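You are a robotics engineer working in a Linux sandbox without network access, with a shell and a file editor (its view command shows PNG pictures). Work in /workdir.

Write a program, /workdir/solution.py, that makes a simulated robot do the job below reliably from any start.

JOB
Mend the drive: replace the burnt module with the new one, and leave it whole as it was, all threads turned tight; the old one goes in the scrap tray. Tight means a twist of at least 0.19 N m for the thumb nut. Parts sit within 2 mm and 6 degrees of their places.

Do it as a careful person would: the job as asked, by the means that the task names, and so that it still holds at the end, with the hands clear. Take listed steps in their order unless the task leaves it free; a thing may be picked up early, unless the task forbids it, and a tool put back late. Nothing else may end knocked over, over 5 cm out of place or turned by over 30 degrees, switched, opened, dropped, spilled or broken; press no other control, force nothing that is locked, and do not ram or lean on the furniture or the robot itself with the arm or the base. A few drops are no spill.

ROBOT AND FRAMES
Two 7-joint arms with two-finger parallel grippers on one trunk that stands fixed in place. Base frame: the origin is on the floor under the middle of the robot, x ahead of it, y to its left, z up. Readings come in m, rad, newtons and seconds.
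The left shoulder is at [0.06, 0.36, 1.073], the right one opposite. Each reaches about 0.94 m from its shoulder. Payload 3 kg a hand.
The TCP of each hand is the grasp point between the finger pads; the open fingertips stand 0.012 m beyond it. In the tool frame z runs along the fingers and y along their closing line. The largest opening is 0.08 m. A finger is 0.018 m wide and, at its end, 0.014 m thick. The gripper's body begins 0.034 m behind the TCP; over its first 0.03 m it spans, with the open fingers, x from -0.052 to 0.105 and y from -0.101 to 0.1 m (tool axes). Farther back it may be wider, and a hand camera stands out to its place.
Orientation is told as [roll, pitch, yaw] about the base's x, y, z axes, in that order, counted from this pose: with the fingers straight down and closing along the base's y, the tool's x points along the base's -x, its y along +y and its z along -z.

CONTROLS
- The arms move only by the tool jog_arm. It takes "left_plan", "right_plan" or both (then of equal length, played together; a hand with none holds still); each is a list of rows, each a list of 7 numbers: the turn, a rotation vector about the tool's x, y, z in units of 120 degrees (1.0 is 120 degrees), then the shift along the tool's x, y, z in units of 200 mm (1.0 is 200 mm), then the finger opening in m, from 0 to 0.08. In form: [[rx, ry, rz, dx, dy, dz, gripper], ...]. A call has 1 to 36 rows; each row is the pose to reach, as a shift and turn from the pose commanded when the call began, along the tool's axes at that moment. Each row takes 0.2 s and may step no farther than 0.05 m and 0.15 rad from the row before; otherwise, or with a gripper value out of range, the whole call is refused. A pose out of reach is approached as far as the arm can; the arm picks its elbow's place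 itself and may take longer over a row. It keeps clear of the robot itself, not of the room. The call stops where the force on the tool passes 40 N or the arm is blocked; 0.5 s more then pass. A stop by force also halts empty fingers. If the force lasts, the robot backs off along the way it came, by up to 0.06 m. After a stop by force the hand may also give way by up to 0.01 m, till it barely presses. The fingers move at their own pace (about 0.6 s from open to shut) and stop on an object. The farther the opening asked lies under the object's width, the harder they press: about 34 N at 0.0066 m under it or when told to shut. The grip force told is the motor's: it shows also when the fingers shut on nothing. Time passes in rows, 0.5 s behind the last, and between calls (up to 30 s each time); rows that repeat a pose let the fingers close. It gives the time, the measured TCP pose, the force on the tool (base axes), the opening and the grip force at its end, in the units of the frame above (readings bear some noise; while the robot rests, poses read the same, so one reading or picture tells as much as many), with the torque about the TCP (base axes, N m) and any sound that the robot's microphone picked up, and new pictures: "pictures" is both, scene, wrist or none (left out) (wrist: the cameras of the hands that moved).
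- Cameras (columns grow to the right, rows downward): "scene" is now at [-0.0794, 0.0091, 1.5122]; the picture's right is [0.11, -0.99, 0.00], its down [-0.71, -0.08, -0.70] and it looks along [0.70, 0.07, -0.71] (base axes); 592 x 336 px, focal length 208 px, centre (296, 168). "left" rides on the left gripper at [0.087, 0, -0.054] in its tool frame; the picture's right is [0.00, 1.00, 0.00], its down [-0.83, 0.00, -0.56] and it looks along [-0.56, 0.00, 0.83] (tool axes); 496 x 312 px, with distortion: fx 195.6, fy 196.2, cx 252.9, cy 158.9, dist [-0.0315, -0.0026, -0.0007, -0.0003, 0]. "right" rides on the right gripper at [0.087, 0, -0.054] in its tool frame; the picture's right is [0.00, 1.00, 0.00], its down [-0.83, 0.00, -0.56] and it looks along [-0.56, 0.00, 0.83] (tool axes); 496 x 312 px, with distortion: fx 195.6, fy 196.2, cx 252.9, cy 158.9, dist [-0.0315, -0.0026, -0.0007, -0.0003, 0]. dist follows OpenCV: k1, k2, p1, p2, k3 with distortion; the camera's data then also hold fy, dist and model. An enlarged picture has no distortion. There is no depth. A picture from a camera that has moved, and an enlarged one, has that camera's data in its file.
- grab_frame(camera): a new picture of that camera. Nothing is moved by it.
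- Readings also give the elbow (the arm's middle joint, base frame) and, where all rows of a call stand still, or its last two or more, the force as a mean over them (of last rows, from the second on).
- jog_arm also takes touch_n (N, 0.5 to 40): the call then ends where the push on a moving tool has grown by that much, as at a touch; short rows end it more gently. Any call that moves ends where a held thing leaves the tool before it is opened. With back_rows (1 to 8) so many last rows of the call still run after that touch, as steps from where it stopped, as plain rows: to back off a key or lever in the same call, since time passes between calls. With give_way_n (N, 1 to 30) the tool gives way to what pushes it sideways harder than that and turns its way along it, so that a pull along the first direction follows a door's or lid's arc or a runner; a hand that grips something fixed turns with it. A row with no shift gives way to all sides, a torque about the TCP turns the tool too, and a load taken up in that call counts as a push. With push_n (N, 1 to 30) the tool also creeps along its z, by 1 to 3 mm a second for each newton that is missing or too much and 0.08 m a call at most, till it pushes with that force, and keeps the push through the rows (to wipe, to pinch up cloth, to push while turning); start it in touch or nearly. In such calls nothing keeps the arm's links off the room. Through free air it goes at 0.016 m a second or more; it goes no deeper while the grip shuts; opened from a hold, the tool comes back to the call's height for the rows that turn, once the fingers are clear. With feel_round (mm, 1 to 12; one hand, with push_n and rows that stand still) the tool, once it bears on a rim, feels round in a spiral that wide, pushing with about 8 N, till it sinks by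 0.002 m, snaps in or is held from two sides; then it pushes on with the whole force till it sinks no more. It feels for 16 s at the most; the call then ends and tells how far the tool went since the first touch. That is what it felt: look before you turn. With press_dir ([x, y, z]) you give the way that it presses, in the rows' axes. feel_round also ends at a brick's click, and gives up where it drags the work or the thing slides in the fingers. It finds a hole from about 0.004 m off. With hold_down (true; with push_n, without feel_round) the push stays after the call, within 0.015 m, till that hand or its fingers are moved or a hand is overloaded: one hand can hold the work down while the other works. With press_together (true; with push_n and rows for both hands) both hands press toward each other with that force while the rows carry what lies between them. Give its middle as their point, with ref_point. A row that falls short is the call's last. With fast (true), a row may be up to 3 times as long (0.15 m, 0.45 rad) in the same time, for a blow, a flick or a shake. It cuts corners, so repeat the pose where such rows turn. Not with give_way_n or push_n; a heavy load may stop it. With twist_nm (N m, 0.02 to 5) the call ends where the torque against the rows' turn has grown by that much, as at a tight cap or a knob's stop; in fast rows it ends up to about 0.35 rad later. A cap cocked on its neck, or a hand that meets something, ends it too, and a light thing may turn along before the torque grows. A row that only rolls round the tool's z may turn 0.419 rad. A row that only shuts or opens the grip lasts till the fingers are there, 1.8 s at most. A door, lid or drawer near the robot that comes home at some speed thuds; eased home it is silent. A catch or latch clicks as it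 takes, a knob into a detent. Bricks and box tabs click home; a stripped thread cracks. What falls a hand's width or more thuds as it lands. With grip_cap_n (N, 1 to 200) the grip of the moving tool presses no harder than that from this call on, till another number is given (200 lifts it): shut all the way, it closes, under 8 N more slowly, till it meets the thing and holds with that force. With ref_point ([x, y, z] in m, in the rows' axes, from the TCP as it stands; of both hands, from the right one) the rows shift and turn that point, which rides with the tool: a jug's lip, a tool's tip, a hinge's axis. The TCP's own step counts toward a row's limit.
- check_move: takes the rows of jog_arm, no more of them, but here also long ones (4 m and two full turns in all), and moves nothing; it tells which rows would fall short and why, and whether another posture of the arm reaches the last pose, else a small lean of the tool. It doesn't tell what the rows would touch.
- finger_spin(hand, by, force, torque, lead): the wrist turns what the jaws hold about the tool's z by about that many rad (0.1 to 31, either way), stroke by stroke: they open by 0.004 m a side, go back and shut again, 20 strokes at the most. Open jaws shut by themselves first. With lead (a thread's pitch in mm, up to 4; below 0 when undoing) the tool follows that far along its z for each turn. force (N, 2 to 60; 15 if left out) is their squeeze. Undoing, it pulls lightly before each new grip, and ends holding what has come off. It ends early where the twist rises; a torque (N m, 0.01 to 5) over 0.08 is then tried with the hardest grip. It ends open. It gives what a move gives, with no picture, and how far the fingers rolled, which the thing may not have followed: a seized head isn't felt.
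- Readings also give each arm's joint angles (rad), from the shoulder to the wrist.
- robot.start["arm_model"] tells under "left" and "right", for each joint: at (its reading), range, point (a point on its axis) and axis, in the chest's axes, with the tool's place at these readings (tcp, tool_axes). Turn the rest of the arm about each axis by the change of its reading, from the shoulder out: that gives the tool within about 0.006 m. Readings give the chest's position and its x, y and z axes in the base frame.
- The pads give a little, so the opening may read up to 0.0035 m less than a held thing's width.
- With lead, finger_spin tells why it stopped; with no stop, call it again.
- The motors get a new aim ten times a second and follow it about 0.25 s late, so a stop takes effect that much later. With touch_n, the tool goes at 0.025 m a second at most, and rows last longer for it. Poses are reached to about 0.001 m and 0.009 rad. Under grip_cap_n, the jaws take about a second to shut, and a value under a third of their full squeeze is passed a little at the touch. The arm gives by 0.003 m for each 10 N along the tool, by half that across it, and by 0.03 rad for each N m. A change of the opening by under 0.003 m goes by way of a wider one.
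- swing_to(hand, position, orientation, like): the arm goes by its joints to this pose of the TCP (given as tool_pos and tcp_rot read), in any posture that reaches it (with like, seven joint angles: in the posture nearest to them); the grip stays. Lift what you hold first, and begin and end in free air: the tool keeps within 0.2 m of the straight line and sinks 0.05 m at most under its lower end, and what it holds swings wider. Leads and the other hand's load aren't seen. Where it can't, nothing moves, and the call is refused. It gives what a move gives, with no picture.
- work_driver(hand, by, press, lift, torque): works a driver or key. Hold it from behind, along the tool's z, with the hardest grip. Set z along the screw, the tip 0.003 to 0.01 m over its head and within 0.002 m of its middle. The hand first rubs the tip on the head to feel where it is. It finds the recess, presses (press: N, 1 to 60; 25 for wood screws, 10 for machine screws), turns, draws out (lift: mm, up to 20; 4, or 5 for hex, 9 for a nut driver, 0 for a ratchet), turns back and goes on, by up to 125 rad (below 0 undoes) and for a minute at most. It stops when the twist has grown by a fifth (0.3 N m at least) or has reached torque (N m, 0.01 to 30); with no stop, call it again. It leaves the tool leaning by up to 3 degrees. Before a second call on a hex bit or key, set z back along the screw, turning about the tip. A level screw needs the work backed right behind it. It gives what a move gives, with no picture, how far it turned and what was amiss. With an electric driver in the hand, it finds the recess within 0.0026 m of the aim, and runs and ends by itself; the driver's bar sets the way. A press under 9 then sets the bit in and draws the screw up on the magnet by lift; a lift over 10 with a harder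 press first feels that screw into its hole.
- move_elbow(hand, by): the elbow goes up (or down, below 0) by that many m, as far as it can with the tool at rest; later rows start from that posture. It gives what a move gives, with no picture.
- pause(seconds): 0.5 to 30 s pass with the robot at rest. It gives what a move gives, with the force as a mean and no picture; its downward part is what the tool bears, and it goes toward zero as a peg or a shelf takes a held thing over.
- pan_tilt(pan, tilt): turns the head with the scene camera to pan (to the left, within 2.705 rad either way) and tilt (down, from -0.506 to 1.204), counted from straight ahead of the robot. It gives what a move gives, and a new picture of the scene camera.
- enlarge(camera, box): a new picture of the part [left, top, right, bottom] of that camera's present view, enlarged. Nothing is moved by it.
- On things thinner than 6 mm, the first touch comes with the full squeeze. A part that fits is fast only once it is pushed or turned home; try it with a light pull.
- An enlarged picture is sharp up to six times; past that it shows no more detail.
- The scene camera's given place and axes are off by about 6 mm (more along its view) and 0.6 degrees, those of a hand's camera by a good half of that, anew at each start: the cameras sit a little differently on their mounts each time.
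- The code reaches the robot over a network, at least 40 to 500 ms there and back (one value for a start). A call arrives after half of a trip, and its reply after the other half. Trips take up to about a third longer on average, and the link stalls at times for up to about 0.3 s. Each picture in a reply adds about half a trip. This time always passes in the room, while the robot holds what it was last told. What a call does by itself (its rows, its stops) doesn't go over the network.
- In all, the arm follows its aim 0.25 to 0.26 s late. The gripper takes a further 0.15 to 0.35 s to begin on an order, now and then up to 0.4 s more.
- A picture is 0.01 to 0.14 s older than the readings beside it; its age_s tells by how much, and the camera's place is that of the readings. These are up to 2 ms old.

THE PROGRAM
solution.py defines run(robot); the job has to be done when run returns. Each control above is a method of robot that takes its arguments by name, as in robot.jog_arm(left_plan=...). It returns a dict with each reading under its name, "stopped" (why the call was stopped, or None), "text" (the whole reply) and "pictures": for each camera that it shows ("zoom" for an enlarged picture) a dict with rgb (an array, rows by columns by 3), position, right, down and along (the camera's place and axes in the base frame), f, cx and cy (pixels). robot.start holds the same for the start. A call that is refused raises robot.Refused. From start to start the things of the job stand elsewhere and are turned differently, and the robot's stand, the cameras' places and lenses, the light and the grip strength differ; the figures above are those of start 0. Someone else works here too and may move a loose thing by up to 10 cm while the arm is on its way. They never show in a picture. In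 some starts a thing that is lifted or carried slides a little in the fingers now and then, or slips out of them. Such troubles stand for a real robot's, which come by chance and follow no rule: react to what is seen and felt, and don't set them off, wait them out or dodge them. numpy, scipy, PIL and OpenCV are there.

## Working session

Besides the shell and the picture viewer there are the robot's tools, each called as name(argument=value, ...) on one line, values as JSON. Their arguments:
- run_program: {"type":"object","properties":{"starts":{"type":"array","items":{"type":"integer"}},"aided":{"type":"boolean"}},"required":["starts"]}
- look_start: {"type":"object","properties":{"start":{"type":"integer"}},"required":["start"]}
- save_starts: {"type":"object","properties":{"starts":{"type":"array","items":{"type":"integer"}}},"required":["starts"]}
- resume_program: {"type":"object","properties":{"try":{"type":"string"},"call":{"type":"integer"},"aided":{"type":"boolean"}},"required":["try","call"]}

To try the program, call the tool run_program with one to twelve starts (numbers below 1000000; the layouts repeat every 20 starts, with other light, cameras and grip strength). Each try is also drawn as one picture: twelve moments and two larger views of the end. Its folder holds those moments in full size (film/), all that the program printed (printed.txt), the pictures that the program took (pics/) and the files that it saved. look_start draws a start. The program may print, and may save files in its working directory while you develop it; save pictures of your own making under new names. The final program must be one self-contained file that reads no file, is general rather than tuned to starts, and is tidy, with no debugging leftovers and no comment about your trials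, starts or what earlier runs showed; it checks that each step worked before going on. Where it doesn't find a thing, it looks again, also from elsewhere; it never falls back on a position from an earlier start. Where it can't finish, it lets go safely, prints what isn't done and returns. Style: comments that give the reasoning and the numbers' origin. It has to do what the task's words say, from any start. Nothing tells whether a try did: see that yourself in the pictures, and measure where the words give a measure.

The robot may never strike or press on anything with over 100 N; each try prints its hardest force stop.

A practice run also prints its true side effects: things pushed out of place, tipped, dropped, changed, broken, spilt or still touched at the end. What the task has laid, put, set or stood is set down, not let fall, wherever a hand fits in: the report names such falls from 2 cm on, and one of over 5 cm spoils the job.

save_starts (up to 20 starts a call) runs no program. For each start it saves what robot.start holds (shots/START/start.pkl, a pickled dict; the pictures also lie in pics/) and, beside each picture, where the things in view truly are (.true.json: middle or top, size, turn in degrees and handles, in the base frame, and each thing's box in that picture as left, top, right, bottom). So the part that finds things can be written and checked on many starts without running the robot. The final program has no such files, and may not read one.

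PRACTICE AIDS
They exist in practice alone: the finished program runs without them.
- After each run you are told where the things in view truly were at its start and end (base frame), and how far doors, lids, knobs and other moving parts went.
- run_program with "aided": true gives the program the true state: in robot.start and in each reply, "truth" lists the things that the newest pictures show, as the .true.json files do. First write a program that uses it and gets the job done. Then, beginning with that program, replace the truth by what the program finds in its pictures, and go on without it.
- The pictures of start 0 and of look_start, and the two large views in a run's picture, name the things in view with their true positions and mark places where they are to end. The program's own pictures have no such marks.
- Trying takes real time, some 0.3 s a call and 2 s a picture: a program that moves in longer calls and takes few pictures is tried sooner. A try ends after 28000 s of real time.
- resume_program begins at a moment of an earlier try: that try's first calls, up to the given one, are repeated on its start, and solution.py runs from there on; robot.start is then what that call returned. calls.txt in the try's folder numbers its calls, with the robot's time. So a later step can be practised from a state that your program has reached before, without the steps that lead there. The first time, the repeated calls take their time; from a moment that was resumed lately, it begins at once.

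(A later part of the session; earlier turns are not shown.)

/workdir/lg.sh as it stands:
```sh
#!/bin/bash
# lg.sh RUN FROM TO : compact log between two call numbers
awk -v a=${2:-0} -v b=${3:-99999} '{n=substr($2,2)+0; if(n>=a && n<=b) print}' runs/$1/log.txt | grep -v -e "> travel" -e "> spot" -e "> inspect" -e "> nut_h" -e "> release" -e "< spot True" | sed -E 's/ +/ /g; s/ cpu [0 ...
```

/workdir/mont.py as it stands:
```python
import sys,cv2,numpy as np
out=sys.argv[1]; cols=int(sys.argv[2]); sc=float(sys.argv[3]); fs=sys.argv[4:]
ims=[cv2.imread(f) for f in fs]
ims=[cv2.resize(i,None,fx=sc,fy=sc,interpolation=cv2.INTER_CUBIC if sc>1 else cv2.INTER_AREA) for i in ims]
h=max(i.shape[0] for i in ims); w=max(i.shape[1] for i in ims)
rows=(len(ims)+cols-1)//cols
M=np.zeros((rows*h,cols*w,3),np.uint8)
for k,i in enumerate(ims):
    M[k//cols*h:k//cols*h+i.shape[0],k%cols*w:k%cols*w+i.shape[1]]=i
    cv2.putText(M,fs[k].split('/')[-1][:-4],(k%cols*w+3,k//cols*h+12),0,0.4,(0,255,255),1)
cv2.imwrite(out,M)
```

```bash
cd /workdir; python mont.py v/a.png 2 1.0 runs/025_start0/m056*.jpg runs/025_start0/m058*.jpg runs/025_start0/m048*.jpg runs/025_start0/m054*.jpg; ./lg.sh 025_start0 260 412 | grep -v "rz-\?0.0[01] .*g\(80\|66\)" | cut -c1-170
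```

```text
468.9 #260 jog n4 rz0.00 d [-0.1 -0.7 15.2] g0.0 {'touch_n': 12} -> [776.7 107. 826.8] j7 -1.86 gap 49.1 F [-0.3, 0.3, -0.4] Tz -0.02 
470.2 #261 jog n3 rz0.00 d [-0.2 -0.3 2.] g0.0 {'touch_n': 6} -> [776.7 107.2 826.3] j7 -1.87 gap 49.1 F [-0.8, 0.3, 2.8] Tz 0.0 
471.7 #262 jog n1 rz0.00 d [0. 0. 0.] g60.1 -> [775.4 107. 824.5] j7 -1.86 gap 60.2 F [0.0, -0.3, -0.3] Tz -0.02 
473.1 #263 jog n4 rz0.00 d [0.1 -0.1 -30.] g60.1 -> [775.6 106.7 853.9] j7 -1.87 gap 60.2 F [-1.0, -0.4, 0.2] Tz 0.01 
474.1 #264 > check_seated finger guard
474.1 #265 match m082_265_drive 0.75 (776.3 107.4 740.0 y-138.6 t0.0) ERR [-0.7 0.4 -0.] y0.4 tilt 0
474.1 #265 match m083_265_finger_guard 0.80 (776.3 107.4 813.0 y-138.7 t0.0) ERR [-0.7 0.4 -0.] y0.3 tilt 0
474.1 #265 > screw_on first nut
474.1 #265 > start_nut first nut
474.1 #265 > pick first nut
477.4 #266 jog n7 rz-0.38 d [-128. -75.4 78.7] g80.0 -> [630. 80.9 805.5] j7 -1.27 gap 79.8 F [0.2, -1.2, 0.2] Tz 0.02 
477.4 #267 match m084_267_first_nut 0.77 (629.5 79.8 740.0 y62.8 t0.0) ERR [-0.5 -0.2 0.5] y-22.2 tilt 0
479.2 #268 jog n2 rz0.00 d [-1.2 0.3 21.6] g40.5 -> [629.9 79.9 784.] j7 -1.28 gap 40.0 F [0.9, -0.4, -0.7] Tz 0.02 
480.3 #269 jog n2 rz-0.01 d [-0.3 -0.3 12.] g40.5 -> [629.8 78.3 771.9] j7 -1.25 gap 40.0 F [0.5, -0.5, 1.2] Tz -0.01 
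481.1 #270 jog n1 rz-0.00 d [1.2 -1. -0.1] g40.5 -> [629.5 80.7 772.1] j7 -1.26 gap 40.0 F [-0.4, -0.2, -0.3] Tz 0.0 
481.9 #271 jog n1 rz0.00 d [-0.8 0.4 0.1] g40.5 -> [629.6 79.6 772.] j7 -1.26 gap 40.0 F [0.1, -0.1, 0.0] Tz -0.02 
483.5 #272 jog n5 rz-0.00 d [0.1 -0.2 16.] g40.5 {'touch_n': 10} -> [628.9 80.5 755.3] j7 -1.25 gap 40.0 F [-0.1, -0.5, 0.2] Tz 0.0 
484.4 #273 jog n1 rz-0.00 d [-0.4 0.9 -0.7] g40.5 -> [629.3 79.5 755.7] j7 -1.24 gap 40.0 F [0.6, -0.2, 0.6] Tz 0.0 
485.6 #274 jog n1 rz0.00 d [0. 0. 0.] g20.5 -> [629.2 79.7 755.6] j7 -1.24 gap 23.6 F [0.0, -0.3, 0.3] Tz 0.04 
486.4 #275 jog n1 rz0.00 d [0. 0. 0.] g0.0 -> [629.2 79.7 755.6] j7 -1.24 gap 23.3 F [0.1, 0.2, 0.2] Tz -0.03 
486.4 #275 > lift
487.8 #276 jog n4 rz0.00 d [0. -0.1 -18.] g0.0 -> [630. 79.5 773.7] j7 -1.25 gap 23.3 F [0.2, 0.0, 0.2] Tz 0.02 
487.8 #277 match m085_277_first_nut 0.72 (629.6 80.0 758.5 y63.2 t0.5) ERR [-0.3 0. 0.] y-21.8 tilt 0
487.8 #277 < held first nut tool off grip [-0.4 0.1 0.7] [0. 0.4 -0.] ERR [-0.3 0. 0.] y-21.8 tilt 0
493.6 #278 jog n24 rz-2.84 d [51.4 92.8 -90.2] g0.0 -> [736.8 83.1 863.3] j7 1.16 gap 23.3 F [-0.1, -0.4, -0.7] Tz -0.03 
495.1 #279 jog n4 rz-0.36 d [-9.3 -8.5 -1.5] g0.0 -> [749.5 84.1 865.2] j7 1.49 gap 23.3 F [0.7, -0.6, -0.2] Tz 0.03 
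495.1 #279 > line_up
495.1 #280 match m086_280_first_nut 0.72 (749.3 84.2 850.0 y-113.8 t0.8) ERR [0.3 0.1 0.5] y-21.8 tilt 0
495.1 #280 < held first nut tool off grip [-0.2 0.1 0.5] [0. 0.5 -0.] ERR [0.3 0.1 0.5] y-21.8 tilt 0
495.1 #281 match m087_281_drive 0.65 (777.0 108.0 740.0 y-138.8 t0.0) ERR [0. 1. -0.] y0.2 tilt 0
497.5 #282 jog n2 rz-0.01 d [-0.3 -0.5 12.5] g0.0 -> [749.6 84. 852.6] j7 1.49 gap 23.3 F [-0.4, 0.2, -1.1] Tz 0.02 
499.3 #283 jog n6 rz0.00 d [-0.5 -0. 8.6] g0.0 {'touch_n': 5} -> [749.1 84. 844.4] j7 1.49 gap 23.3 F [-0.8, -0.4, 0.5] Tz 0.02 
503.4 #284 jog n16 rz4.71 d [0. 0. 0.] g0.0 {'push_n': 4} -> [749.2 83.7 843.7] j7 -2.87 gap 23.3 F [-4.1, 0.7, 1.9] Tz -0.01 
507.4 #285 jog n13 rz-4.71 d [-0. -0. -0.] g35.0 -> [749.6 84.6 842.1] j7 1.48 gap 35.7 F [0.2, -0.6, -0.3] Tz -0.03 
507.4 #286 match m088_286_drive 0.63 (776.6 108.1 740.0 y-139.1 t0.0) ERR [0.6 1.1 -0.] y-0.1 tilt 0
507.4 #286 match m089_286_first_nut 0.63 (749.5 84.5 828.1 y-139.1 t0.5) ERR [0.5 0.4 -0.4] y-3.1 tilt 0
507.4 #286 < nut_height 0.005054325479036059 (749.4 84.6 828.1 y156.1 t0.0) ERR [0.4 0.6 -0.4] y22.1 tilt 0
509.3 #287 jog n1 rz0.00 d [-0.6 0.6 -1.5] g35.0 -> [749.7 85. 843.4] j7 1.48 gap 35.7 F [0.9, -0.1, -1.1] Tz 0.02 
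510.6 #288 jog n1 rz0.00 d [0. 0. 0.] g20.5 -> [749.7 85. 844.3] j7 1.47 gap 23.9 F [1.5, 0.2, 0.2] Tz 0.0 
513.6 #289 jog n12 rz4.71 d [0. 0. 0.7] g20.5 {'twist_nm': 0.12} -> [747.6 84.3 843.2] j7 -2.88 gap 23.9 F [-4.5, 1.0, 0.6] Tz -0.03 
517.4 #290 jog n13 rz-4.71 d [-0. -0. -0.] g35.0 -> [749.9 84.7 843.6] j7 1.47 gap 34.5 F [0.1, 0.1, -0.4] Tz -0.05 
517.4 #291 match m090_291_drive 0.60 (775.8 108.0 740.0 y-139.4 t0.0) ERR [-0.2 1. -0.] y-0.4 tilt 0
517.4 #291 match m091_291_first_nut 0.61 (748.6 84.5 827.3 y-139.3 t0.5) ERR [-0.3 0.4 -0.2] y-2.3 tilt 0
517.4 #291 < nut_height 0.00428801318517924 (748.5 84.5 827.3 y156.0 t0.0) ERR [-0.5 0.5 -0.2] y-22.0 tilt 0
519.6 #292 jog n1 rz0.00 d [0. 0. 0.] g20.5 -> [749. 84.8 843.] j7 1.46 gap 23.8 F [-0.2, 0.0, -0.1] Tz -0.03 
522.7 #293 jog n12 rz4.71 d [0. 0. 0.7] g20.5 {'twist_nm': 0.12} -> [747.8 83.9 842.2] j7 -2.89 gap 23.8 F [-7.9, -1.1, -0.5] Tz 0.0 
526.6 #294 jog n13 rz-4.71 d [-0. -0. -0.] g35.0 -> [749.3 84.6 842.7] j7 1.46 gap 34.5 F [0.1, -0.2, 0.6] Tz -0.02 
526.6 #295 match m092_295_drive 0.62 (776.0 107.6 740.0 y-139.1 t0.0) ERR [0. 0.6 -0.] y-0.1 tilt 0
526.6 #295 match m093_295_first_nut 0.63 (748.8 84.0 826.4 y-139.1 t0.5) ERR [-0.1 1. -0.1] y-2.1 tilt 0
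526.6 #295 < nut_height 0.003370285009311025 (748.9 84.1 826.4 y156.4 t0.0) ERR [-0.1 1.1 -0.1] y-21.6 tilt 0
528.6 #296 jog n1 rz0.00 d [1.6 -0.4 0.1] g35.0 -> [749.4 83. 842.8] j7 1.46 gap 34.5 F [1.5, -0.4, 0.4] Tz -0.02 
529.6 #297 jog n1 rz0.00 d [0. 0. 0.] g20.5 -> [748.9 83. 842.6] j7 1.46 gap 23.7 F [-0.4, 0.8, -0.7] Tz -0.04 
532.6 #298 jog n12 rz4.71 d [0. 0. 0.7] g20.5 {'twist_nm': 0.12} -> [748.9 83.1 841.7] j7 -2.88 gap 23.7 F [-0.1, -0.3, 0.1] Tz -0.01 
536.2 #299 jog n13 rz-4.71 d [-0. -0. -0.] g35.0 -> [749.2 83.5 841.7] j7 1.46 gap 34.9 F [-0.2, -0.5, -0.9] Tz -0.01 
536.2 #300 match m094_300_drive 0.62 (776.1 107.3 740.0 y-139.0 t0.0) ERR [0.1 0.3 -0.] y-0.0 tilt 0
536.2 #300 match m095_300_first_nut 0.61 (749.0 83.6 825.8 y-139.0 t0.3) ERR [0. 0.6 0.3] y-3.0 tilt 0
536.2 #300 < nut_height 0.0027739013405609914 (748.9 83.7 825.8 y156.9 t0.0) ERR [-0.1 0.7 0.3] y-22.1 tilt 0
538.4 #301 jog n1 rz0.00 d [0. 0. 0.] g20.5 -> [749.1 83.4 841.5] j7 1.45 gap 23.6 F [0.4, -0.2, 0.1] Tz 0.02 
541.4 #302 jog n12 rz4.71 d [0. 0. 0.7] g20.5 {'twist_nm': 0.12} -> [748.5 83.3 840.9] j7 -2.89 gap 23.6 F [-4.4, -1.1, -0.4] Tz -0.04 
545.0 #303 jog n13 rz-4.71 d [-0. -0. -0.] g35.0 -> [749.5 83.5 841.7] j7 1.46 gap 34.6 F [0.2, 0.3, 0.0] Tz -0.01 
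545.0 #304 match m096_304_drive 0.61 (776.2 107.2 740.0 y-139.1 t0.0) ERR [0.2 0.2 -0.] y-0.1 tilt 0
545.0 #304 match m097_304_first_nut 0.62 (749.1 83.6 824.8 y-139.0 t0.5) ERR [0.2 0.5 -0.7] y-2.0 tilt 0
545.0 #304 < nut_height 0.001816208959453558 (749.0 83.7 824.8 y156.5 t0.0) ERR [0. 0.7 -0.7] y-21.5 tilt 0
547.1 #305 jog n1 rz0.00 d [0. 0. 0.] g20.5 -> [749.1 83.1 840.9] j7 1.45 gap 24.1 F [-0.4, 0.7, 1.2] Tz 0.01 
550.2 #306 jog n12 rz4.71 d [0. 0. 0.7] g20.5 {'twist_nm': 0.12} -> [748.9 83.2 840.2] j7 -2.89 gap 24.1 F [-3.8, 0.8, 0.2] Tz 0.01 
554.3 #307 jog n13 rz-4.71 d [-0. -0. -0.] g35.0 -> [749.5 83.9 841.2] j7 1.45 gap 34.8 F [0.1, -0.1, -0.3] Tz -0.02 
554.3 #308 match m098_308_drive 0.63 (776.1 107.3 740.0 y-139.0 t0.0) ERR [0.1 0.3 -0.] y-0.0 tilt 0
554.3 #308 match m099_308_first_nut 0.61 (749.0 83.6 824.2 y-139.0 t0.4) ERR [0. 0.6 -0.3] y-2.0 tilt 0
554.3 #308 < nut_height 0.0011811786085885734 (748.9 83.7 824.2 y156.4 t0.0) ERR [-0.1 0.7 -0.3] y-21.6 tilt 0
556.2 #309 jog n1 rz0.00 d [0.3 0.1 0.8] g35.0 -> [749.4 83.8 840.] j7 1.45 gap 34.8 F [0.5, -0.9, -0.2] Tz -0.02 
557.5 #310 jog n1 rz0.00 d [0. 0. 0.] g20.5 -> [749.2 83.8 840.2] j7 1.45 gap 23.7 F [-1.5, 0.7, 1.7] Tz -0.01 
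560.5 #311 jog n12 rz4.71 d [0. 0. 0.7] g20.5 {'twist_nm': 0.12} -> [748.3 83.3 839.4] j7 -2.89 gap 23.7 F [-3.9, -0.7, 1.7] Tz 0.04 
564.5 #312 jog n13 rz-4.71 d [-0. -0. -0.] g35.0 -> [749.1 83.2 839.4] j7 1.45 gap 34.7 F [-0.2, -0.9, 0.6] Tz -0.04 
564.5 #313 match m100_313_drive 0.61 (776.0 107.2 740.0 y-139.1 t0.0) ERR [0. 0.2 -0.] y-0.1 tilt 0
564.5 #313 match m101_313_first_nut 0.63 (748.9 83.6 823.4 y-139.1 t0.3) ERR [-0.1 0.7 -0.1] y-2.1 tilt 0
564.5 #313 < nut_height 0.00038658642672873 (748.9 83.7 823.4 y156.4 t0.0) ERR [-0.1 0.7 -0.1] y-21.6 tilt 0
564.5 #313 > screw_on second nut
564.5 #313 > start_nut second nut
564.5 #313 > pick second nut
567.9 #314 jog n8 rz0.07 d [-105.7 76.1 34.2] g80.0 -> [721.8 210.4 805.3] j7 1.20 gap 80.1 F [0.2, 0.2, 0.3] Tz -0.05 
567.9 #315 match m102_315_second_nut 0.77 (719.8 209.8 740.0 y62.8 t0.0) ERR [-0.2 -0.2 0.5] y-22.2 tilt 0
569.4 #316 jog n2 rz0.00 d [1.5 1. 21.5] g40.5 -> [719.4 209.9 783.1] j7 1.18 gap 40.1 F [-1.1, 0.3, 0.1] Tz -0.01 
570.4 #317 jog n2 rz-0.01 d [-0.1 -0.3 11.1] g40.5 -> [719.1 210. 772.3] j7 1.19 gap 40.1 F [0.9, -0.2, 0.0] Tz -0.04 
571.2 #318 jog n1 rz0.00 d [-0.1 -0.7 0.3] g40.5 -> [720.1 209.5 772.2] j7 1.19 gap 40.1 F [-0.1, -0.7, 0.1] Tz 0.0 
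572.8 #319 jog n5 rz-0.00 d [-0. 0.4 16.2] g40.5 {'touch_n': 10} -> [719.7 209.1 755.7] j7 1.19 gap 40.1 F [0.0, -0.4, 0.9] Tz 0.0 
574.0 #320 jog n1 rz0.00 d [0. 0. 0.] g20.5 -> [720.6 208.9 755.8] j7 1.19 gap 23.8 F [-0.4, -0.1, 0.1] Tz 0.02 
574.9 #321 jog n1 rz0.00 d [0. 0. 0.] g0.0 -> [720.6 208.9 755.8] j7 1.19 gap 23.7 F [-0.1, -0.1, 0.3] Tz 0.0 
574.9 #321 > lift
576.3 #322 jog n4 rz0.00 d [0. -0. -18.] g0.0 -> [720.4 210.1 773.1] j7 1.19 gap 23.7 F [0.7, 0.2, 0.7] Tz 0.02 
576.3 #323 match m103_323_second_nut 0.69 (720.7 210.9 757.3 y63.0 t0.7) ERR [-0.4 -0.2 -0.2] y22.0 tilt 0
576.3 #323 < held second nut tool off grip [0.7 0. 0.3] [0. 0.8 -0.] ERR [-0.4 -0.2 -0.2] y22.0 tilt 0
579.5 #324 jog n11 rz-0.14 d [33.9 -110.1 -92.2] g0.0 -> [802.6 128.9 865.6] j7 1.45 gap 23.7 F [0.8, 0.8, -0.7] Tz -0.03 
579.5 #324 > line_up
579.5 #325 match m104_325_second_nut 0.71 (803.0 130.0 849.6 y70.8 t0.6) ERR [-0.1 -0.1 0.1] y-22.2 tilt 0
579.5 #325 < held second nut tool off grip [0.8 0.1 0.2] [-0. 0.7 -0.] ERR [-0.1 -0.1 0.1] y-22.2 tilt 0
579.5 #326 match m105_326_drive 0.64 (775.7 106.9 740.0 y-138.9 t0.0) ERR [-0.3 -0.1 -0.] y0.1 tilt 0
582.0 #327 jog n2 rz-0.00 d [-0.6 0.5 12.3] g0.0 -> [802.5 130.1 853.] j7 1.46 gap 23.7 F [-0.1, 0.2, -1.3] Tz 0.02 
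584.1 #328 jog n6 rz0.00 d [0.5 0.1 8.7] g0.0 {'touch_n': 5} -> [802.4 130.1 844.6] j7 1.46 gap 23.7 F [0.7, -0.6, -1.5] Tz 0.0 TOUCH6ged by as much 
588.1 #329 jog n16 rz4.71 d [0. 0. 0.] g0.0 {'push_n': 4} -> [803.7 130.5 843.8] j7 -2.98 gap 23.7 F [1.7, 3.1, 4.0] Tz -0.03 
592.0 #330 jog n13 rz-4.71 d [-0. -0. -0.] g35.0 -> [802.2 129.6 840.8] j7 1.46 gap 35.4 F [0.0, 0.8, -0.8] Tz -0.02 
592.0 #331 match m106_331_drive 0.61 (775.4 107.7 740.0 y-138.6 t0.0) ERR [-0.6 0.7 -0.] y0.4 tilt 0
592.0 #331 match m107_331_second_nut 0.58 (802.4 131.6 828.4 y-138.4 t0.5) ERR [-0.5 0.6 -0.1] y-6.4 tilt 0
592.0 #331 < nut_height 0.005390241935483653 (802.0 131.7 828.4 y161.2 t0.0) ERR [-1. 0.7 -0.1] y-21.8 tilt 0
594.1 #332 jog n1 rz0.00 d [-2.1 0.5 -3.6] g35.0 -> [801.7 131.7 843.5] j7 1.45 gap 35.4 F [0.3, 0.0, -0.8] Tz -0.02 
595.3 #333 jog n1 rz0.00 d [0. 0. 0.] g20.5 -> [802.5 131.8 845.1] j7 1.45 gap 23.8 F [-0.3, 1.4, 2.0] Tz 0.0 
598.5 #334 jog n12 rz4.71 d [0. 0. 0.7] g20.5 {'twist_nm': 0.12} -> [801.9 131.6 844.3] j7 -2.98 gap 23.8 F [-0.5, 0.6, 0.5] Tz 0.04 
601.9 #335 jog n13 rz-4.71 d [-0. -0. -0.] g35.0 -> [801.4 131.4 843.6] j7 1.46 gap 34.6 F [0.8, 0.2, -1.2] Tz -0.03 
601.9 #336 match m108_336_drive 0.59 (774.8 107.9 740.0 y-138.1 t0.0) ERR [-0.2 -0.1 -0.] y-0.1 tilt 0
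601.9 #336 match m109_336_second_nut 0.58 (801.7 131.9 827.6 y-138.0 t0.7) ERR [-0.2 -0.1 0.1] y-6.0 tilt 0
601.9 #336 < nut_height 0.004614508226161496 (801.4 132.0 827.6 y161.3 t0.0) ERR [-0.6 0. 0.1] y-21.7 tilt 0
603.8 #337 jog n1 rz-0.00 d [-0.9 0.1 0.] g35.0 -> [802.1 131.9 843.9] j7 1.45 gap 34.6 F [0.9, 1.0, 0.1] Tz 0.02 
605.0 #338 jog n1 rz0.00 d [0. 0. 0.] g20.5 -> [802.3 131.9 843.9] j7 1.45 gap 23.7 F [-0.4, 0.0, 0.7] Tz 0.02 
608.1 #339 jog n12 rz4.71 d [0. 0. 0.7] g20.5 {'twist_nm': 0.12} -> [801.6 131.7 843.2] j7 -2.98 gap 23.7 F [-3.1, -2.5, 0.5] Tz 0.03 
611.5 #340 jog n13 rz-4.71 d [-0. -0. -0.] g35.0 -> [802.6 132.6 843.] j7 1.46 gap 34.4 F [0.1, 0.4, -0.5] Tz 0.02 
611.5 #341 match m110_341_drive 0.60 (775.0 107.8 740.0 y-138.1 t0.0) ERR [-0. -0.2 -0.] y-0.1 tilt 0
611.5 #341 match m111_341_second_nut 0.58 (801.9 131.7 826.9 y-138.0 t0.4) ERR [-0. -0.3 0.4] y-6.0 tilt 0
611.5 #341 < nut_height 0.003891881770994088 (801.7 131.9 826.9 y160.6 t0.0) ERR [-0.3 -0.1 0.4] y-22.4 tilt 0
613.5 #342 jog n1 rz-0.00 d [0.8 0.7 0.2] g35.0 -> [801.7 132.4 843.2] j7 1.45 gap 34.4 F [-0.3, 0.0, 0.4] Tz -0.01 
614.5 #343 jog n1 rz0.00 d [0. 0. 0.] g20.5 -> [801.9 132.7 843.1] j7 1.45 gap 23.8 F [2.1, -0.3, 0.5] Tz 0.0 
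617.5 #344 jog n12 rz4.71 d [0. 0. 0.7] g20.5 {'twist_nm': 0.12} -> [801.2 132.3 842.4] j7 -2.97 gap 23.8 F [-1.7, 2.5, 0.0] Tz -0.03 
621.3 #345 jog n13 rz-4.71 d [-0. -0. -0.] g35.0 -> [801.1 131.8 842.1] j7 1.45 gap 34.4 F [0.2, 0.0, 0.8] Tz -0.02 
621.3 #346 match m112_346_drive 0.58 (774.5 108.6 740.0 y-137.8 t0.0) ERR [-0.5 0.6 -0.] y0.2 tilt 0
621.3 #346 match m113_346_second_nut 0.59 (801.2 132.9 826.3 y-137.6 t0.5) ERR [-0.7 0.9 0.8] y-6.6 tilt 0
621.3 #346 < nut_height 0.003280465441688918 (800.9 133.1 826.3 y161.6 t0.0) ERR [-1.1 1.1 0.8] y-22.4 tilt 0
623.2 #347 jog n1 rz0.00 d [-0.9 0.5 0.4] g35.0 -> [801. 132.6 842.3] j7 1.45 gap 34.4 F [-0.4, 0.6, 0.1] Tz 0.0 
624.5 #348 jog n1 rz0.00 d [0. 0. 0.] g20.5 -> [801.4 132.8 842.3] j7 1.45 gap 23.9 F [0.4, 0.4, 0.7] Tz 0.02 
627.6 #349 jog n12 rz4.71 d [0. 0. 0.7] g20.5 {'twist_nm': 0.12} -> [801.1 132.5 841.6] j7 -2.98 gap 23.9 F [0.7, -1.1, 0.1] Tz -0.05 
631.2 #350 jog n13 rz-4.71 d [-0. -0. -0.] g35.0 -> [800.8 133.4 841.] j7 1.46 gap 34.9 F [-0.9, -0.4, -0.1] Tz -0.01 
631.2 #351 match m114_351_drive 0.59 (774.1 108.7 740.0 y-137.5 t0.0) ERR [-0.9 0.7 -0.] y0.5 tilt 0
631.2 #351 match m115_351_second_nut 0.58 (800.7 133.2 825.3 y-137.4 t0.5) ERR [-0.2 0.2 -0.2] y-6.4 tilt 0
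631.2 #351 < nut_height 0.002275809887356872 (800.4 133.3 825.3 y161.1 t0.0) ERR [-0.6 0.3 -0.2] y22.1 tilt 0
633.4 #352 jog n1 rz0.00 d [0. 0. 0.] g20.5 -> [801.1 132.9 841.2] j7 1.45 gap 23.6 F [0.0, -0.5, -0.3] Tz 0.0 
636.4 #353 jog n12 rz4.71 d [0. 0. 0.7] g20.5 {'twist_nm': 0.12} -> [801.1 133.1 840.6] j7 -2.97 gap 23.6 F [-0.7, 0.0, 0.8] Tz -0.01 
640.0 #354 jog n13 rz-4.71 d [-0. -0. -0.] g35.0 -> [801.5 133.5 841.] j7 1.46 gap 34.6 F [0.2, 0.4, 0.2] Tz -0.01 
640.0 #355 match m116_355_drive 0.60 (774.0 108.9 740.0 y-137.5 t0.0) ERR [-1. -0.1 -0.] y-0.5 tilt 0
640.0 #355 match m117_355_second_nut 0.61 (800.7 133.1 824.7 y-137.4 t0.5) ERR [-0.2 0.1 0.2] y-6.4 tilt 0
640.0 #355 < nut_height 0.0017127837458986717 (800.5 133.2 824.7 y160.9 t0.0) ERR [-0.5 0.2 0.2] y21.9 tilt 0
642.4 #356 jog n1 rz0.00 d [0. 0. 0.] g20.5 -> [801.4 133.4 840.8] j7 1.45 gap 23.5 F [-0.4, 0.3, 0.2] Tz 0.05 
645.5 #357 jog n12 rz4.71 d [0. 0. 0.7] g20.5 {'twist_nm': 0.12} -> [800.9 133. 840.] j7 -2.97 gap 23.5 F [-0.3, 0.9, 0.1] Tz 0.04 
649.0 #358 jog n13 rz-4.71 d [-0. -0. -0.] g35.0 -> [801.4 133.4 839.6] j7 1.46 gap 34.9 F [-0.3, 1.0, 0.0] Tz -0.02 
649.0 #359 match m118_359_drive 0.59 (774.1 108.9 740.0 y-137.4 t0.0) ERR [-0.9 -0.1 -0.] y-0.4 tilt 0
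649.0 #359 match m119_359_second_nut 0.61 (800.6 133.3 824.0 y-137.2 t0.3) ERR [-0.4 0.3 0.5] y-6.2 tilt 0
649.0 #359 < nut_height 0.0009503078433573675 (800.4 133.5 824.0 y161.3 t0.0) ERR [-0.6 0.5 0.5] y22.3 tilt 0
651.1 #360 jog n1 rz0.00 d [0. 0. 0.] g20.5 -> [801.3 133.4 839.6] j7 1.46 gap 24.1 F [0.2, 0.0, 0.2] Tz 0.0 
654.1 #361 jog n12 rz4.71 d [0. 0. 0.7] g20.5 {'twist_nm': 0.12} -> [800.9 132.9 839.1] j7 -2.97 gap 24.1 F [-0.5, -0.1, 0.0] Tz -0.04 
657.8 #362 jog n13 rz-4.71 d [-0. -0. -0.] g35.0 -> [801.1 132.7 839.] j7 1.46 gap 34.9 F [-0.2, -0.3, 1.5] Tz 0.02 
657.8 #363 match m120_363_drive 0.59 (774.3 108.7 740.0 y-137.3 t0.0) ERR [-0.7 -0.3 -0.] y-0.3 tilt 0
657.8 #363 match m121_363_second_nut 0.57 (800.8 133.3 823.1 y-137.1 t0.3) ERR [-0.1 0.3 0.6] y-6.1 tilt 0
657.8 #363 < nut_height 0.00012904407381442162 (800.5 133.4 823.1 y161.4 t0.0) ERR [-0.5 0.4 0.6] y22.4 tilt 0
660.1 #364 jog n1 rz0.00 d [0. 0. 0.] g20.5 -> [800.9 132.7 839.2] j7 1.45 gap 23.6 F [0.6, 0.2, 0.4] Tz 0.0 
661.7 #365 jog n12 rz4.71 d [0. 0. 0.7] g20.5 {'twist_nm': 0.12} -> [800.8 133. 839.] j7 0.25 gap 23.6 F [-0.7, 0.5, -0.1] Tz 0.01 STOP stopped in row 5 (left hand): the 
663.7 #366 jog n5 rz-1.57 d [-0. -0. -0.] g35.0 -> [800.6 132.9 838.9] j7 1.73 gap 34.5 F [-0.6, 0.0, -1.1] Tz -0.04 
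663.7 #367 match m122_367_drive 0.55 (774.2 109.7 740.0 y-137.1 t0.0) ERR [-0.8 0.7 -0.] y-0.1 tilt 0
663.7 #367 match m123_367_second_nut 0.61 (800.6 134.1 823.0 y-136.8 t0.3) ERR [-0.4 1.1 0.5] y-21.8 tilt 0
663.7 #367 < nut_height 1.4296020922621722e-05 (800.5 134.2 823.0 y-2.5 t0.0) ERR [-0.5 1.2 0.5] y22.5 tilt 0
663.7 #367 > tighten second nut
666.0 #368 jog n1 rz0.00 d [0. 0. 0.] g20.5 -> [800.8 132.9 839.2] j7 1.72 gap 23.8 F [0.2, 0.1, -0.2] Tz -0.02 
666.8 #369 jog n1 rz0.00 d [0. 0. 0.] g0.0 -> [800.8 133. 839.2] j7 1.72 gap 23.7 F [2.8, -0.5, 1.0] Tz -0.01 
667.7 #370 jog n16 rz1.57 d [0. 0. 0.2] g0.0 {'twist_nm': 0.12} -> [800.8 133. 839.2] j7 1.69 gap 23.7 F [1.4, 0.9, -0.1] Tz -0.05 STOP stopped in row 2 (left hand): the 
672.1 #371 jog n27 rz0.79 d [0. 0. 0.] g0.0 {'twist_nm': 0.37} -> [800.7 133. 839.2] j7 1.44 gap 23.7 F [-1.0, 0.0, 1.0] Tz -0.14 STOP stopped in row 11 (left hand): the 
675.4 #372 jog n27 rz0.79 d [0. 0. 0.] g0.0 {'twist_nm': 0.45} -> [800.7 133.1 839.1] j7 1.29 gap 23.7 F [0.4, 0.2, -0.1] Tz -0.05 STOP stopped in row 7 (left hand): the 
676.9 #373 jog n1 rz0.00 d [0. 0. 0.] g35.0 -> [800.7 133.1 839.1] j7 1.30 gap 35.4 F [0.6, 0.0, 0.2] Tz 0.01 
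678.3 #374 jog n4 rz0.00 d [-0.1 0. -30.] g35.0 -> [800.9 132.9 868.8] j7 1.30 gap 35.4 F [-0.2, -1.0, -0.4] Tz -0.01 
678.3 #374 > tighten first nut
678.3 #374 > straddle first nut
679.5 #375 jog n3 rz-0.13 d [67.4 23.6 -10.9] g60.0 -> [747.8 85.1 880.] j7 1.49 gap 60.3 F [-0.4, -0.8, 0.0] Tz 0.02 
679.5 #376 match m124_376_drive 0.67 (774.4 109.4 740.0 y-137.2 t0.0) ERR [0.4 0.4 -0.] y-0.2 tilt 0
679.5 #376 match m125_376_first_nut 0.70 (747.9 85.0 823.5 y-137.2 t0.2) ERR [-0. 0.9 -0.] y-3.2 tilt 0
679.5 #376 < nut_height 0.00048655196587121807 (748.0 85.0 823.5 y158.2 t0.0) ERR [-0. 1. -0.] y22.2 tilt 0
682.1 #377 jog n1 rz0.00 d [0.5 -0.3 24.4] g38.0 -> [747.4 85.1 854.8] j7 1.48 gap 38.6 F [-0.3, -0.2, 0.8] Tz 0.03 
683.0 #378 jog n1 rz0.00 d [-0.1 -0.6 -0.7] g38.0 -> [747.9 85.1 855.3] j7 1.48 gap 38.6 F [0.0, 0.1, 0.5] Tz -0.05 
684.4 #379 jog n4 rz-0.00 d [0. -0.1 15.8] g38.0 {'touch_n': 10} -> [748.4 84.8 840.3] j7 1.48 gap 38.6 F [0.2, -0.7, 0.1] Tz -0.05 
685.2 #380 jog n1 rz0.00 d [-0.1 0.5 0.8] g38.0 -> [748.4 84.5 839.5] j7 1.48 gap 38.6 F [0.6, 0.0, -0.2] Tz 0.03 
685.2 #380 < straddle True (748.0 85.0 823.5 y158.2 t0.0) ERR [-0. 1. -0.] y22.2 tilt 0
686.5 #381 jog n1 rz0.00 d [0. 0. 0.] g20.5 -> [748.2 84.6 839.3] j7 1.48 gap 23.7 F [-0.6, 0.8, 1.2] Tz -0.05 
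687.3 #382 jog n1 rz0.00 d [0. 0. 0.] g0.0 -> [748.2 84.6 839.3] j7 1.48 gap 23.3 F [1.0, -0.2, 0.0] Tz 0.01 
690.1 #383 jog n16 rz1.57 d [0. 0. 0.2] g0.0 {'twist_nm': 0.12} -> [748.4 84.6 839.2] j7 1.03 gap 23.3 F [-2.0, -0.4, 0.2] Tz -0.01 STOP stopped in row 7 (left hand): the
696.2 #384 jog n27 rz0.79 d [0. 0. 0.] g0.0 {'twist_nm': 0.33} -> [748.4 84.3 839.1] j7 0.31 gap 23.3 F [0.7, -0.2, -0.2] Tz 0.12 
700.6 #385 jog n16 rz1.57 d [0. 0. 0.2] g0.0 {'twist_nm': 0.12} -> [748.3 84.1 839.] j7 -0.54 gap 23.3 F [-1.4, 0.7, -0.7] Tz -0.03 STOP stopped in row 11 (left hand): th
708.2 #386 jog n27 rz0.79 d [0. 0. 0.] g0.0 {'twist_nm': 0.35} -> [747.7 84.3 838.5] j7 -1.25 gap 23.3 F [-1.7, 1.2, 1.2] Tz 0.15 
710.6 #387 jog n7 rz-2.36 d [-0. -0. -0.] g35.0 -> [748.5 84.7 839.5] j7 0.91 gap 35.1 F [-0.8, 1.0, 1.0] Tz -0.06 
711.9 #388 jog n1 rz0.00 d [0. 0. 0.] g0.0 -> [748.5 84.9 839.] j7 0.91 gap 23.6 F [-0.3, 2.7, -0.2] Tz 0.05 
712.7 #389 jog n16 rz1.57 d [0. 0. 0.2] g0.0 {'twist_nm': 0.12} -> [748.5 84.9 839.] j7 0.90 gap 23.6 F [3.2, -0.2, -0.1] Tz -0.07 STOP stopped in row 2 (left hand): the 
719.5 #390 jog n27 rz0.79 d [0. 0. 0.] g0.0 {'twist_nm': 0.39} -> [748.3 84.5 838.8] j7 0.20 gap 23.6 F [-1.9, 0.0, 0.6] Tz 0.18 
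720.5 #391 jog n16 rz1.57 d [0. 0. 0.2] g0.0 {'twist_nm': 0.12} -> [748.3 84.5 838.8] j7 0.17 gap 23.6 F [0.2, -0.5, -0.2] Tz -0.13 STOP stopped in row 2 (left hand): the
726.8 #392 jog n27 rz0.79 d [0. 0. 0.] g0.0 {'twist_nm': 0.45} -> [748. 84. 838.8] j7 -0.45 gap 23.6 F [-1.5, 0.5, 1.0] Tz -0.25 STOP stopped in row 25 (left hand): the t
729.5 #393 jog n27 rz0.79 d [0. 0. 0.] g0.0 {'twist_nm': 0.45} -> [747.9 84. 838.7] j7 -0.56 gap 23.6 F [-0.9, 0.0, 0.7] Tz -0.19 STOP stopped in row 6 (left hand): the t
730.8 #394 jog n1 rz0.00 d [0. 0. 0.] g35.0 -> [747.9 84. 838.7] j7 -0.55 gap 35.7 F [-0.9, 0.0, -0.3] Tz -0.02 
732.2 #395 jog n4 rz-0.00 d [0.1 -0.1 -30.] g35.0 -> [748. 83.8 868.7] j7 -0.55 gap 35.7 F [0.5, 0.5, 0.4] Tz -0.04 
732.2 #395 > tighten second nut
732.2 #395 > straddle second nut
736.4 #396 jog n18 rz-2.08 d [15.6 71.1 -10.5] g60.0 -> [801. 134. 878.6] j7 1.29 gap 60.5 F [-0.3, -0.5, -0.4] Tz -0.02 
736.4 #397 match m126_397_drive 0.69 (773.8 109.1 740.0 y-137.5 t0.0) ERR [-0.2 0.1 -0.] y0.5 tilt 0
736.4 #397 match m127_397_second_nut 0.60 (800.4 133.5 822.7 y-137.3 t0.6) ERR [-0.5 0.5 0.2] y3.7 tilt 0
736.4 #397 < nut_height -0.00027594020952870224 (800.1 133.6 822.7 y60.4 t0.0) ERR [-0.9 0.6 0.2] y21.4 tilt 0
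739.0 #398 jog n1 rz0.00 d [0.8 0.5 23.9] g38.0 -> [799.7 133.8 855.3] j7 1.29 gap 38.8 F [0.2, -0.4, -0.2] Tz -0.04 
739.8 #399 jog n1 rz-0.00 d [-0.1 -0.5 0.6] g38.0 -> [800.5 134.1 854.4] j7 1.29 gap 38.8 F [-0.2, 0.3, -0.3] Tz 0.0 
741.2 #400 jog n4 rz-0.00 d [0.5 0.1 15.7] g38.0 {'touch_n': 10} -> [800.6 133. 838.8] j7 1.29 gap 38.8 F [0.1, 0.5, 0.2] Tz 0.0 
742.1 #401 jog n1 rz-0.00 d [-0.3 0.7 0.1] g38.0 -> [799.3 133.5 838.3] j7 1.29 gap 38.8 F [0.4, -0.2, 0.4] Tz -0.01 
742.9 #402 jog n1 rz-0.00 d [-0.5 -0.6 -0.4] g38.0 -> [800.3 133.9 838.8] j7 1.29 gap 38.8 F [0.3, 0.1, 0.1] Tz 0.01 
742.9 #402 < straddle True (800.1 133.6 822.7 y60.4 t0.0) ERR [-0.9 0.6 0.2] y21.4 tilt 0
744.1 #403 jog n1 rz0.00 d [0. 0. 0.] g20.5 -> [800.6 133.9 838.8] j7 1.29 gap 23.6 F [-0.5, -0.2, 1.4] Tz 0.01 
744.9 #404 jog n1 rz0.00 d [0. 0. 0.] g0.0 -> [800.6 133.9 838.8] j7 1.29 gap 23.5 F [-2.8, 1.5, 1.2] Tz 0.12 
745.8 #405 jog n16 rz1.57 d [0. 0. 0.2] g0.0 {'twist_nm': 0.12} -> [800.7 134.1 838.8] j7 1.29 gap 23.5 F [2.2, 0.4, 1.0] Tz 0.03 STOP stopped in row 2 (left hand): the t
746.8 #406 jog n27 rz0.79 d [0. 0. 0.] g0.0 {'twist_nm': 0.29} -> [800.6 134.1 838.8] j7 1.29 gap 23.5 F [-0.1, -0.1, -0.2] Tz 0.07 STOP stopped in row 2 (left hand): the
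747.8 #407 jog n27 rz0.79 d [0. 0. 0.] g0.0 {'twist_nm': 0.25} -> [800.6 134.1 838.8] j7 1.28 gap 23.5 F [1.9, 0.6, -0.5] Tz -0.09 STOP stopped in row 2 (left hand): the 
749.3 #408 jog n1 rz0.00 d [0. 0. 0.] g35.0 -> [800.6 134.1 838.8] j7 1.29 gap 35.4 F [0.3, 0.2, 0.2] Tz 0.01 
750.7 #409 jog n4 rz0.00 d [0.1 -0. -30.] g35.0 -> [800.8 133.7 868.7] j7 1.29 gap 35.4 F [1.2, -0.3, -0.2] Tz 0.02 
750.7 #409 > finish
754.6 #410 jog n16 rz1.95 d [34.8 11.4 -19.7] g80.0 -> [773.8 109.8 888.7] j7 -0.49 gap 79.3 F [-0.3, 0.2, -0.4] Tz 0.02 
754.6 #410 > check_seated finger guard
754.6 #411 match m128_411_drive 0.67 (773.7 109.7 740.0 y-137.6 t0.0) ERR [-0.3 0.7 -0.] y-0.6 tilt 0
754.6 #411 match m129_411_finger_guard 0.76 (773.6 109.9 813.0 y-137.7 t0.0) ERR [-0.4 -0.1 -0.] y0.3 tilt 0
754.6 #411 > withdraw
758.5 #412 jog n9 rz-0.90 d [227.7 -83.7 -150.] g80.0 -> [566. 236.2 1038.5] j7 0.23 gap 79.3 F [-1.2, -0.4, 0.1] Tz 0.0 
758.5 #412 PRINT The drive is mended, both nuts are tight and the burnt module lies in the scrap tray.
```

View /workdir/v/a.png

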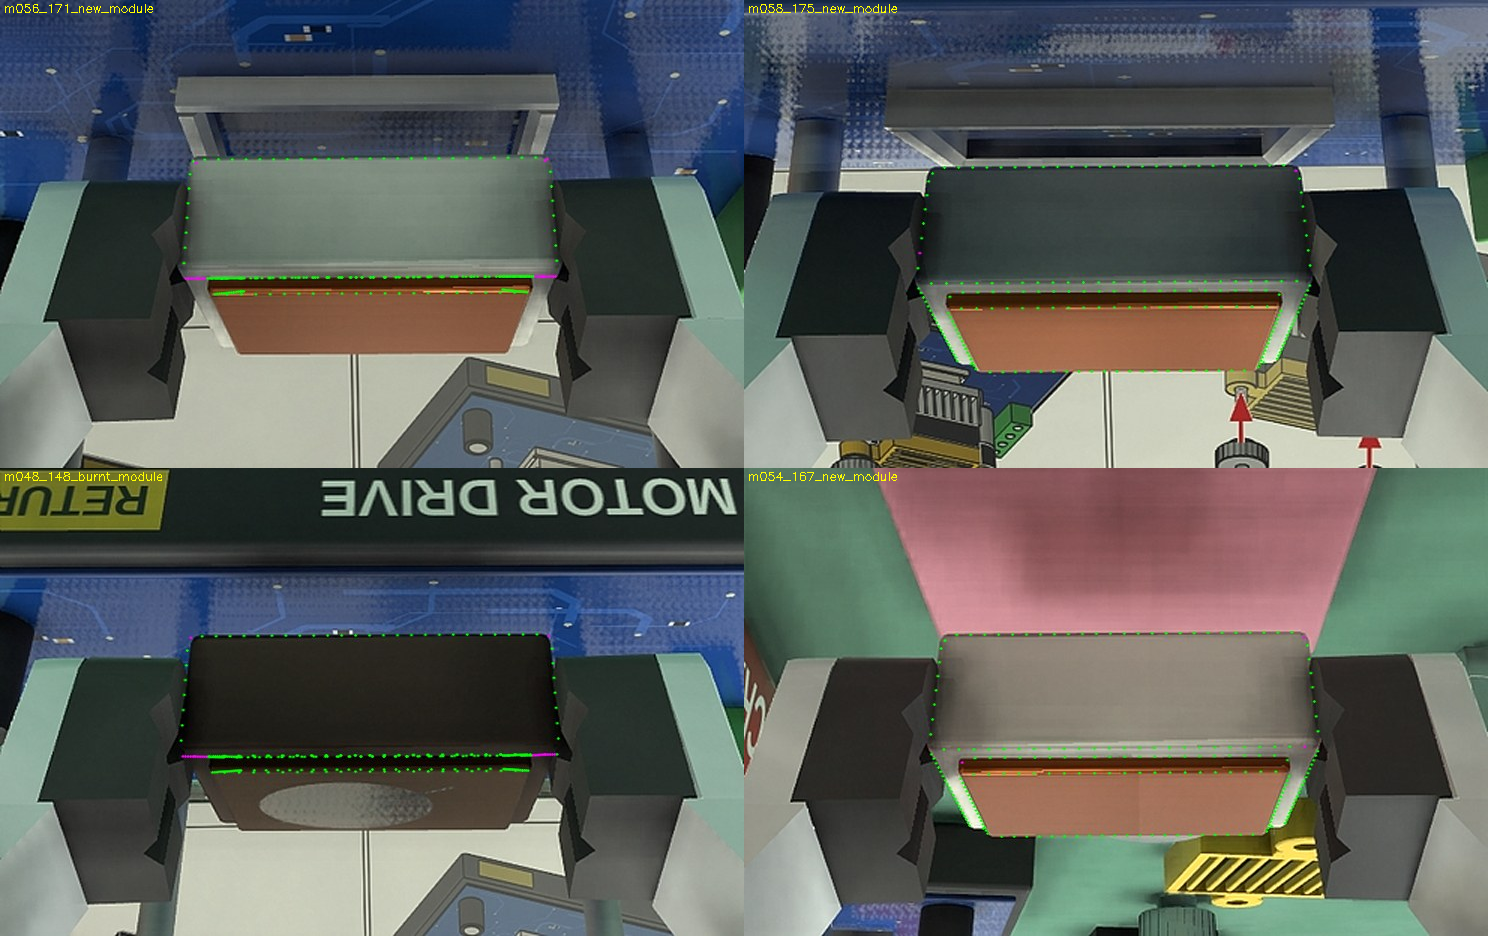

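```bash
cd /workdir; grep -l finger_spin dev/*.py runs/*/solution.py | tr '\n' ' '; echo; grep -h -A0 "finger_spin" runs/*/calls.txt | cut -c1-260 | sort | uniq | head -20; grep -E "^ *(370|371|372|383|384|385|392|393|405|406|407)\b" runs/025_start0/calls.txt | cut -c1-420
```

```text
dev/e19.py dev/e2.py dev/e3.py runs/004_start1/solution.py runs/005_start1/solution.py runs/023_start1/solution.py runs/023_start2/solution.py runs/023_start3/solution.py runs/023_start7/solution.py 
--
10 37.4 s finger_spin
12 48.3 s finger_spin
15 56.1 s finger_spin
15 68.2 s finger_spin
17 105.8 s finger_spin
17 93.4 s finger_spin
19 173.9 s finger_spin
21 250.5 s finger_spin
23 269.2 s finger_spin
8 23.7 s finger_spin
370 667.7 s jog_arm
371 672.1 s jog_arm
372 675.4 s jog_arm
383 690.1 s jog_arm
384 696.2 s jog_arm
385 700.6 s jog_arm
392 726.8 s jog_arm
393 729.5 s jog_arm
405 745.8 s jog_arm
406 746.8 s jog_arm
407 747.8 s jog_arm
```

```bash
cd /workdir; grep -h -i -E "rolled|spin|twist" runs/0[01]*/log.txt runs/0[01]*/printed.txt runs/02[0-4]*/log.txt 2>/dev/null | cut -c1-330 | head -40
```

```text
fingers rolled: -6.283
fingers rolled: -6.283
fingers rolled: -15.533
fingers rolled: -15.708
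fingers rolled: -3.142
dict_keys(['stopped', 'text', 'time_s', 'left_tool_pos', 'left_tcp_rot', 'left_ft_force', 'left_torque', 'left_finger_gap', 'left_gripper_force', 'left_joint angles', 'left_elbow', 'right_tool_pos', 'right_tcp_rot', 'right_ft_force', 'right_torque', 'right_finger_gap', 'right_gripper_force', 'right_joint angles', 'right_elbow', 
      TEXT ['fingers rolled: 0.209', 'strokes: 2', 'stopped: the twist at the wrist rose to the torque asked for']
spin 0.19 t 23.7 tool 51.0 T 0.02 True [('motor', -163.0, [0.74, 0.833]), ('finge', -163.0, [0.813, 0.823]), ('thumb', -152.0, [0.823, 0.838]), ('thumb', -163.0, [0.823, 0.838])] []
      TEXT ['fingers rolled: 0.035', 'strokes: 2', 'stopped: the twist at the wrist rose to the torque asked for']
spin 0.25 t 37.4 tool 42.3 T 0.02 True [('motor', -163.0, [0.74, 0.833]), ('finge', -163.0, [0.813, 0.823]), ('thumb', -155.0, [0.823, 0.838]), ('thumb', -163.0, [0.823, 0.838])] []
      TEXT ['fingers rolled: 3.002', 'strokes: 2']
spin 0.35 t 48.3 tool -129.7 T 0.01 False [('motor', -163.0, [0.74, 0.833]), ('finge', -163.0, [0.813, 0.823]), ('thumb', -155.0, [0.823, 0.838]), ('thumb', -163.0, [0.823, 0.838])] []
```

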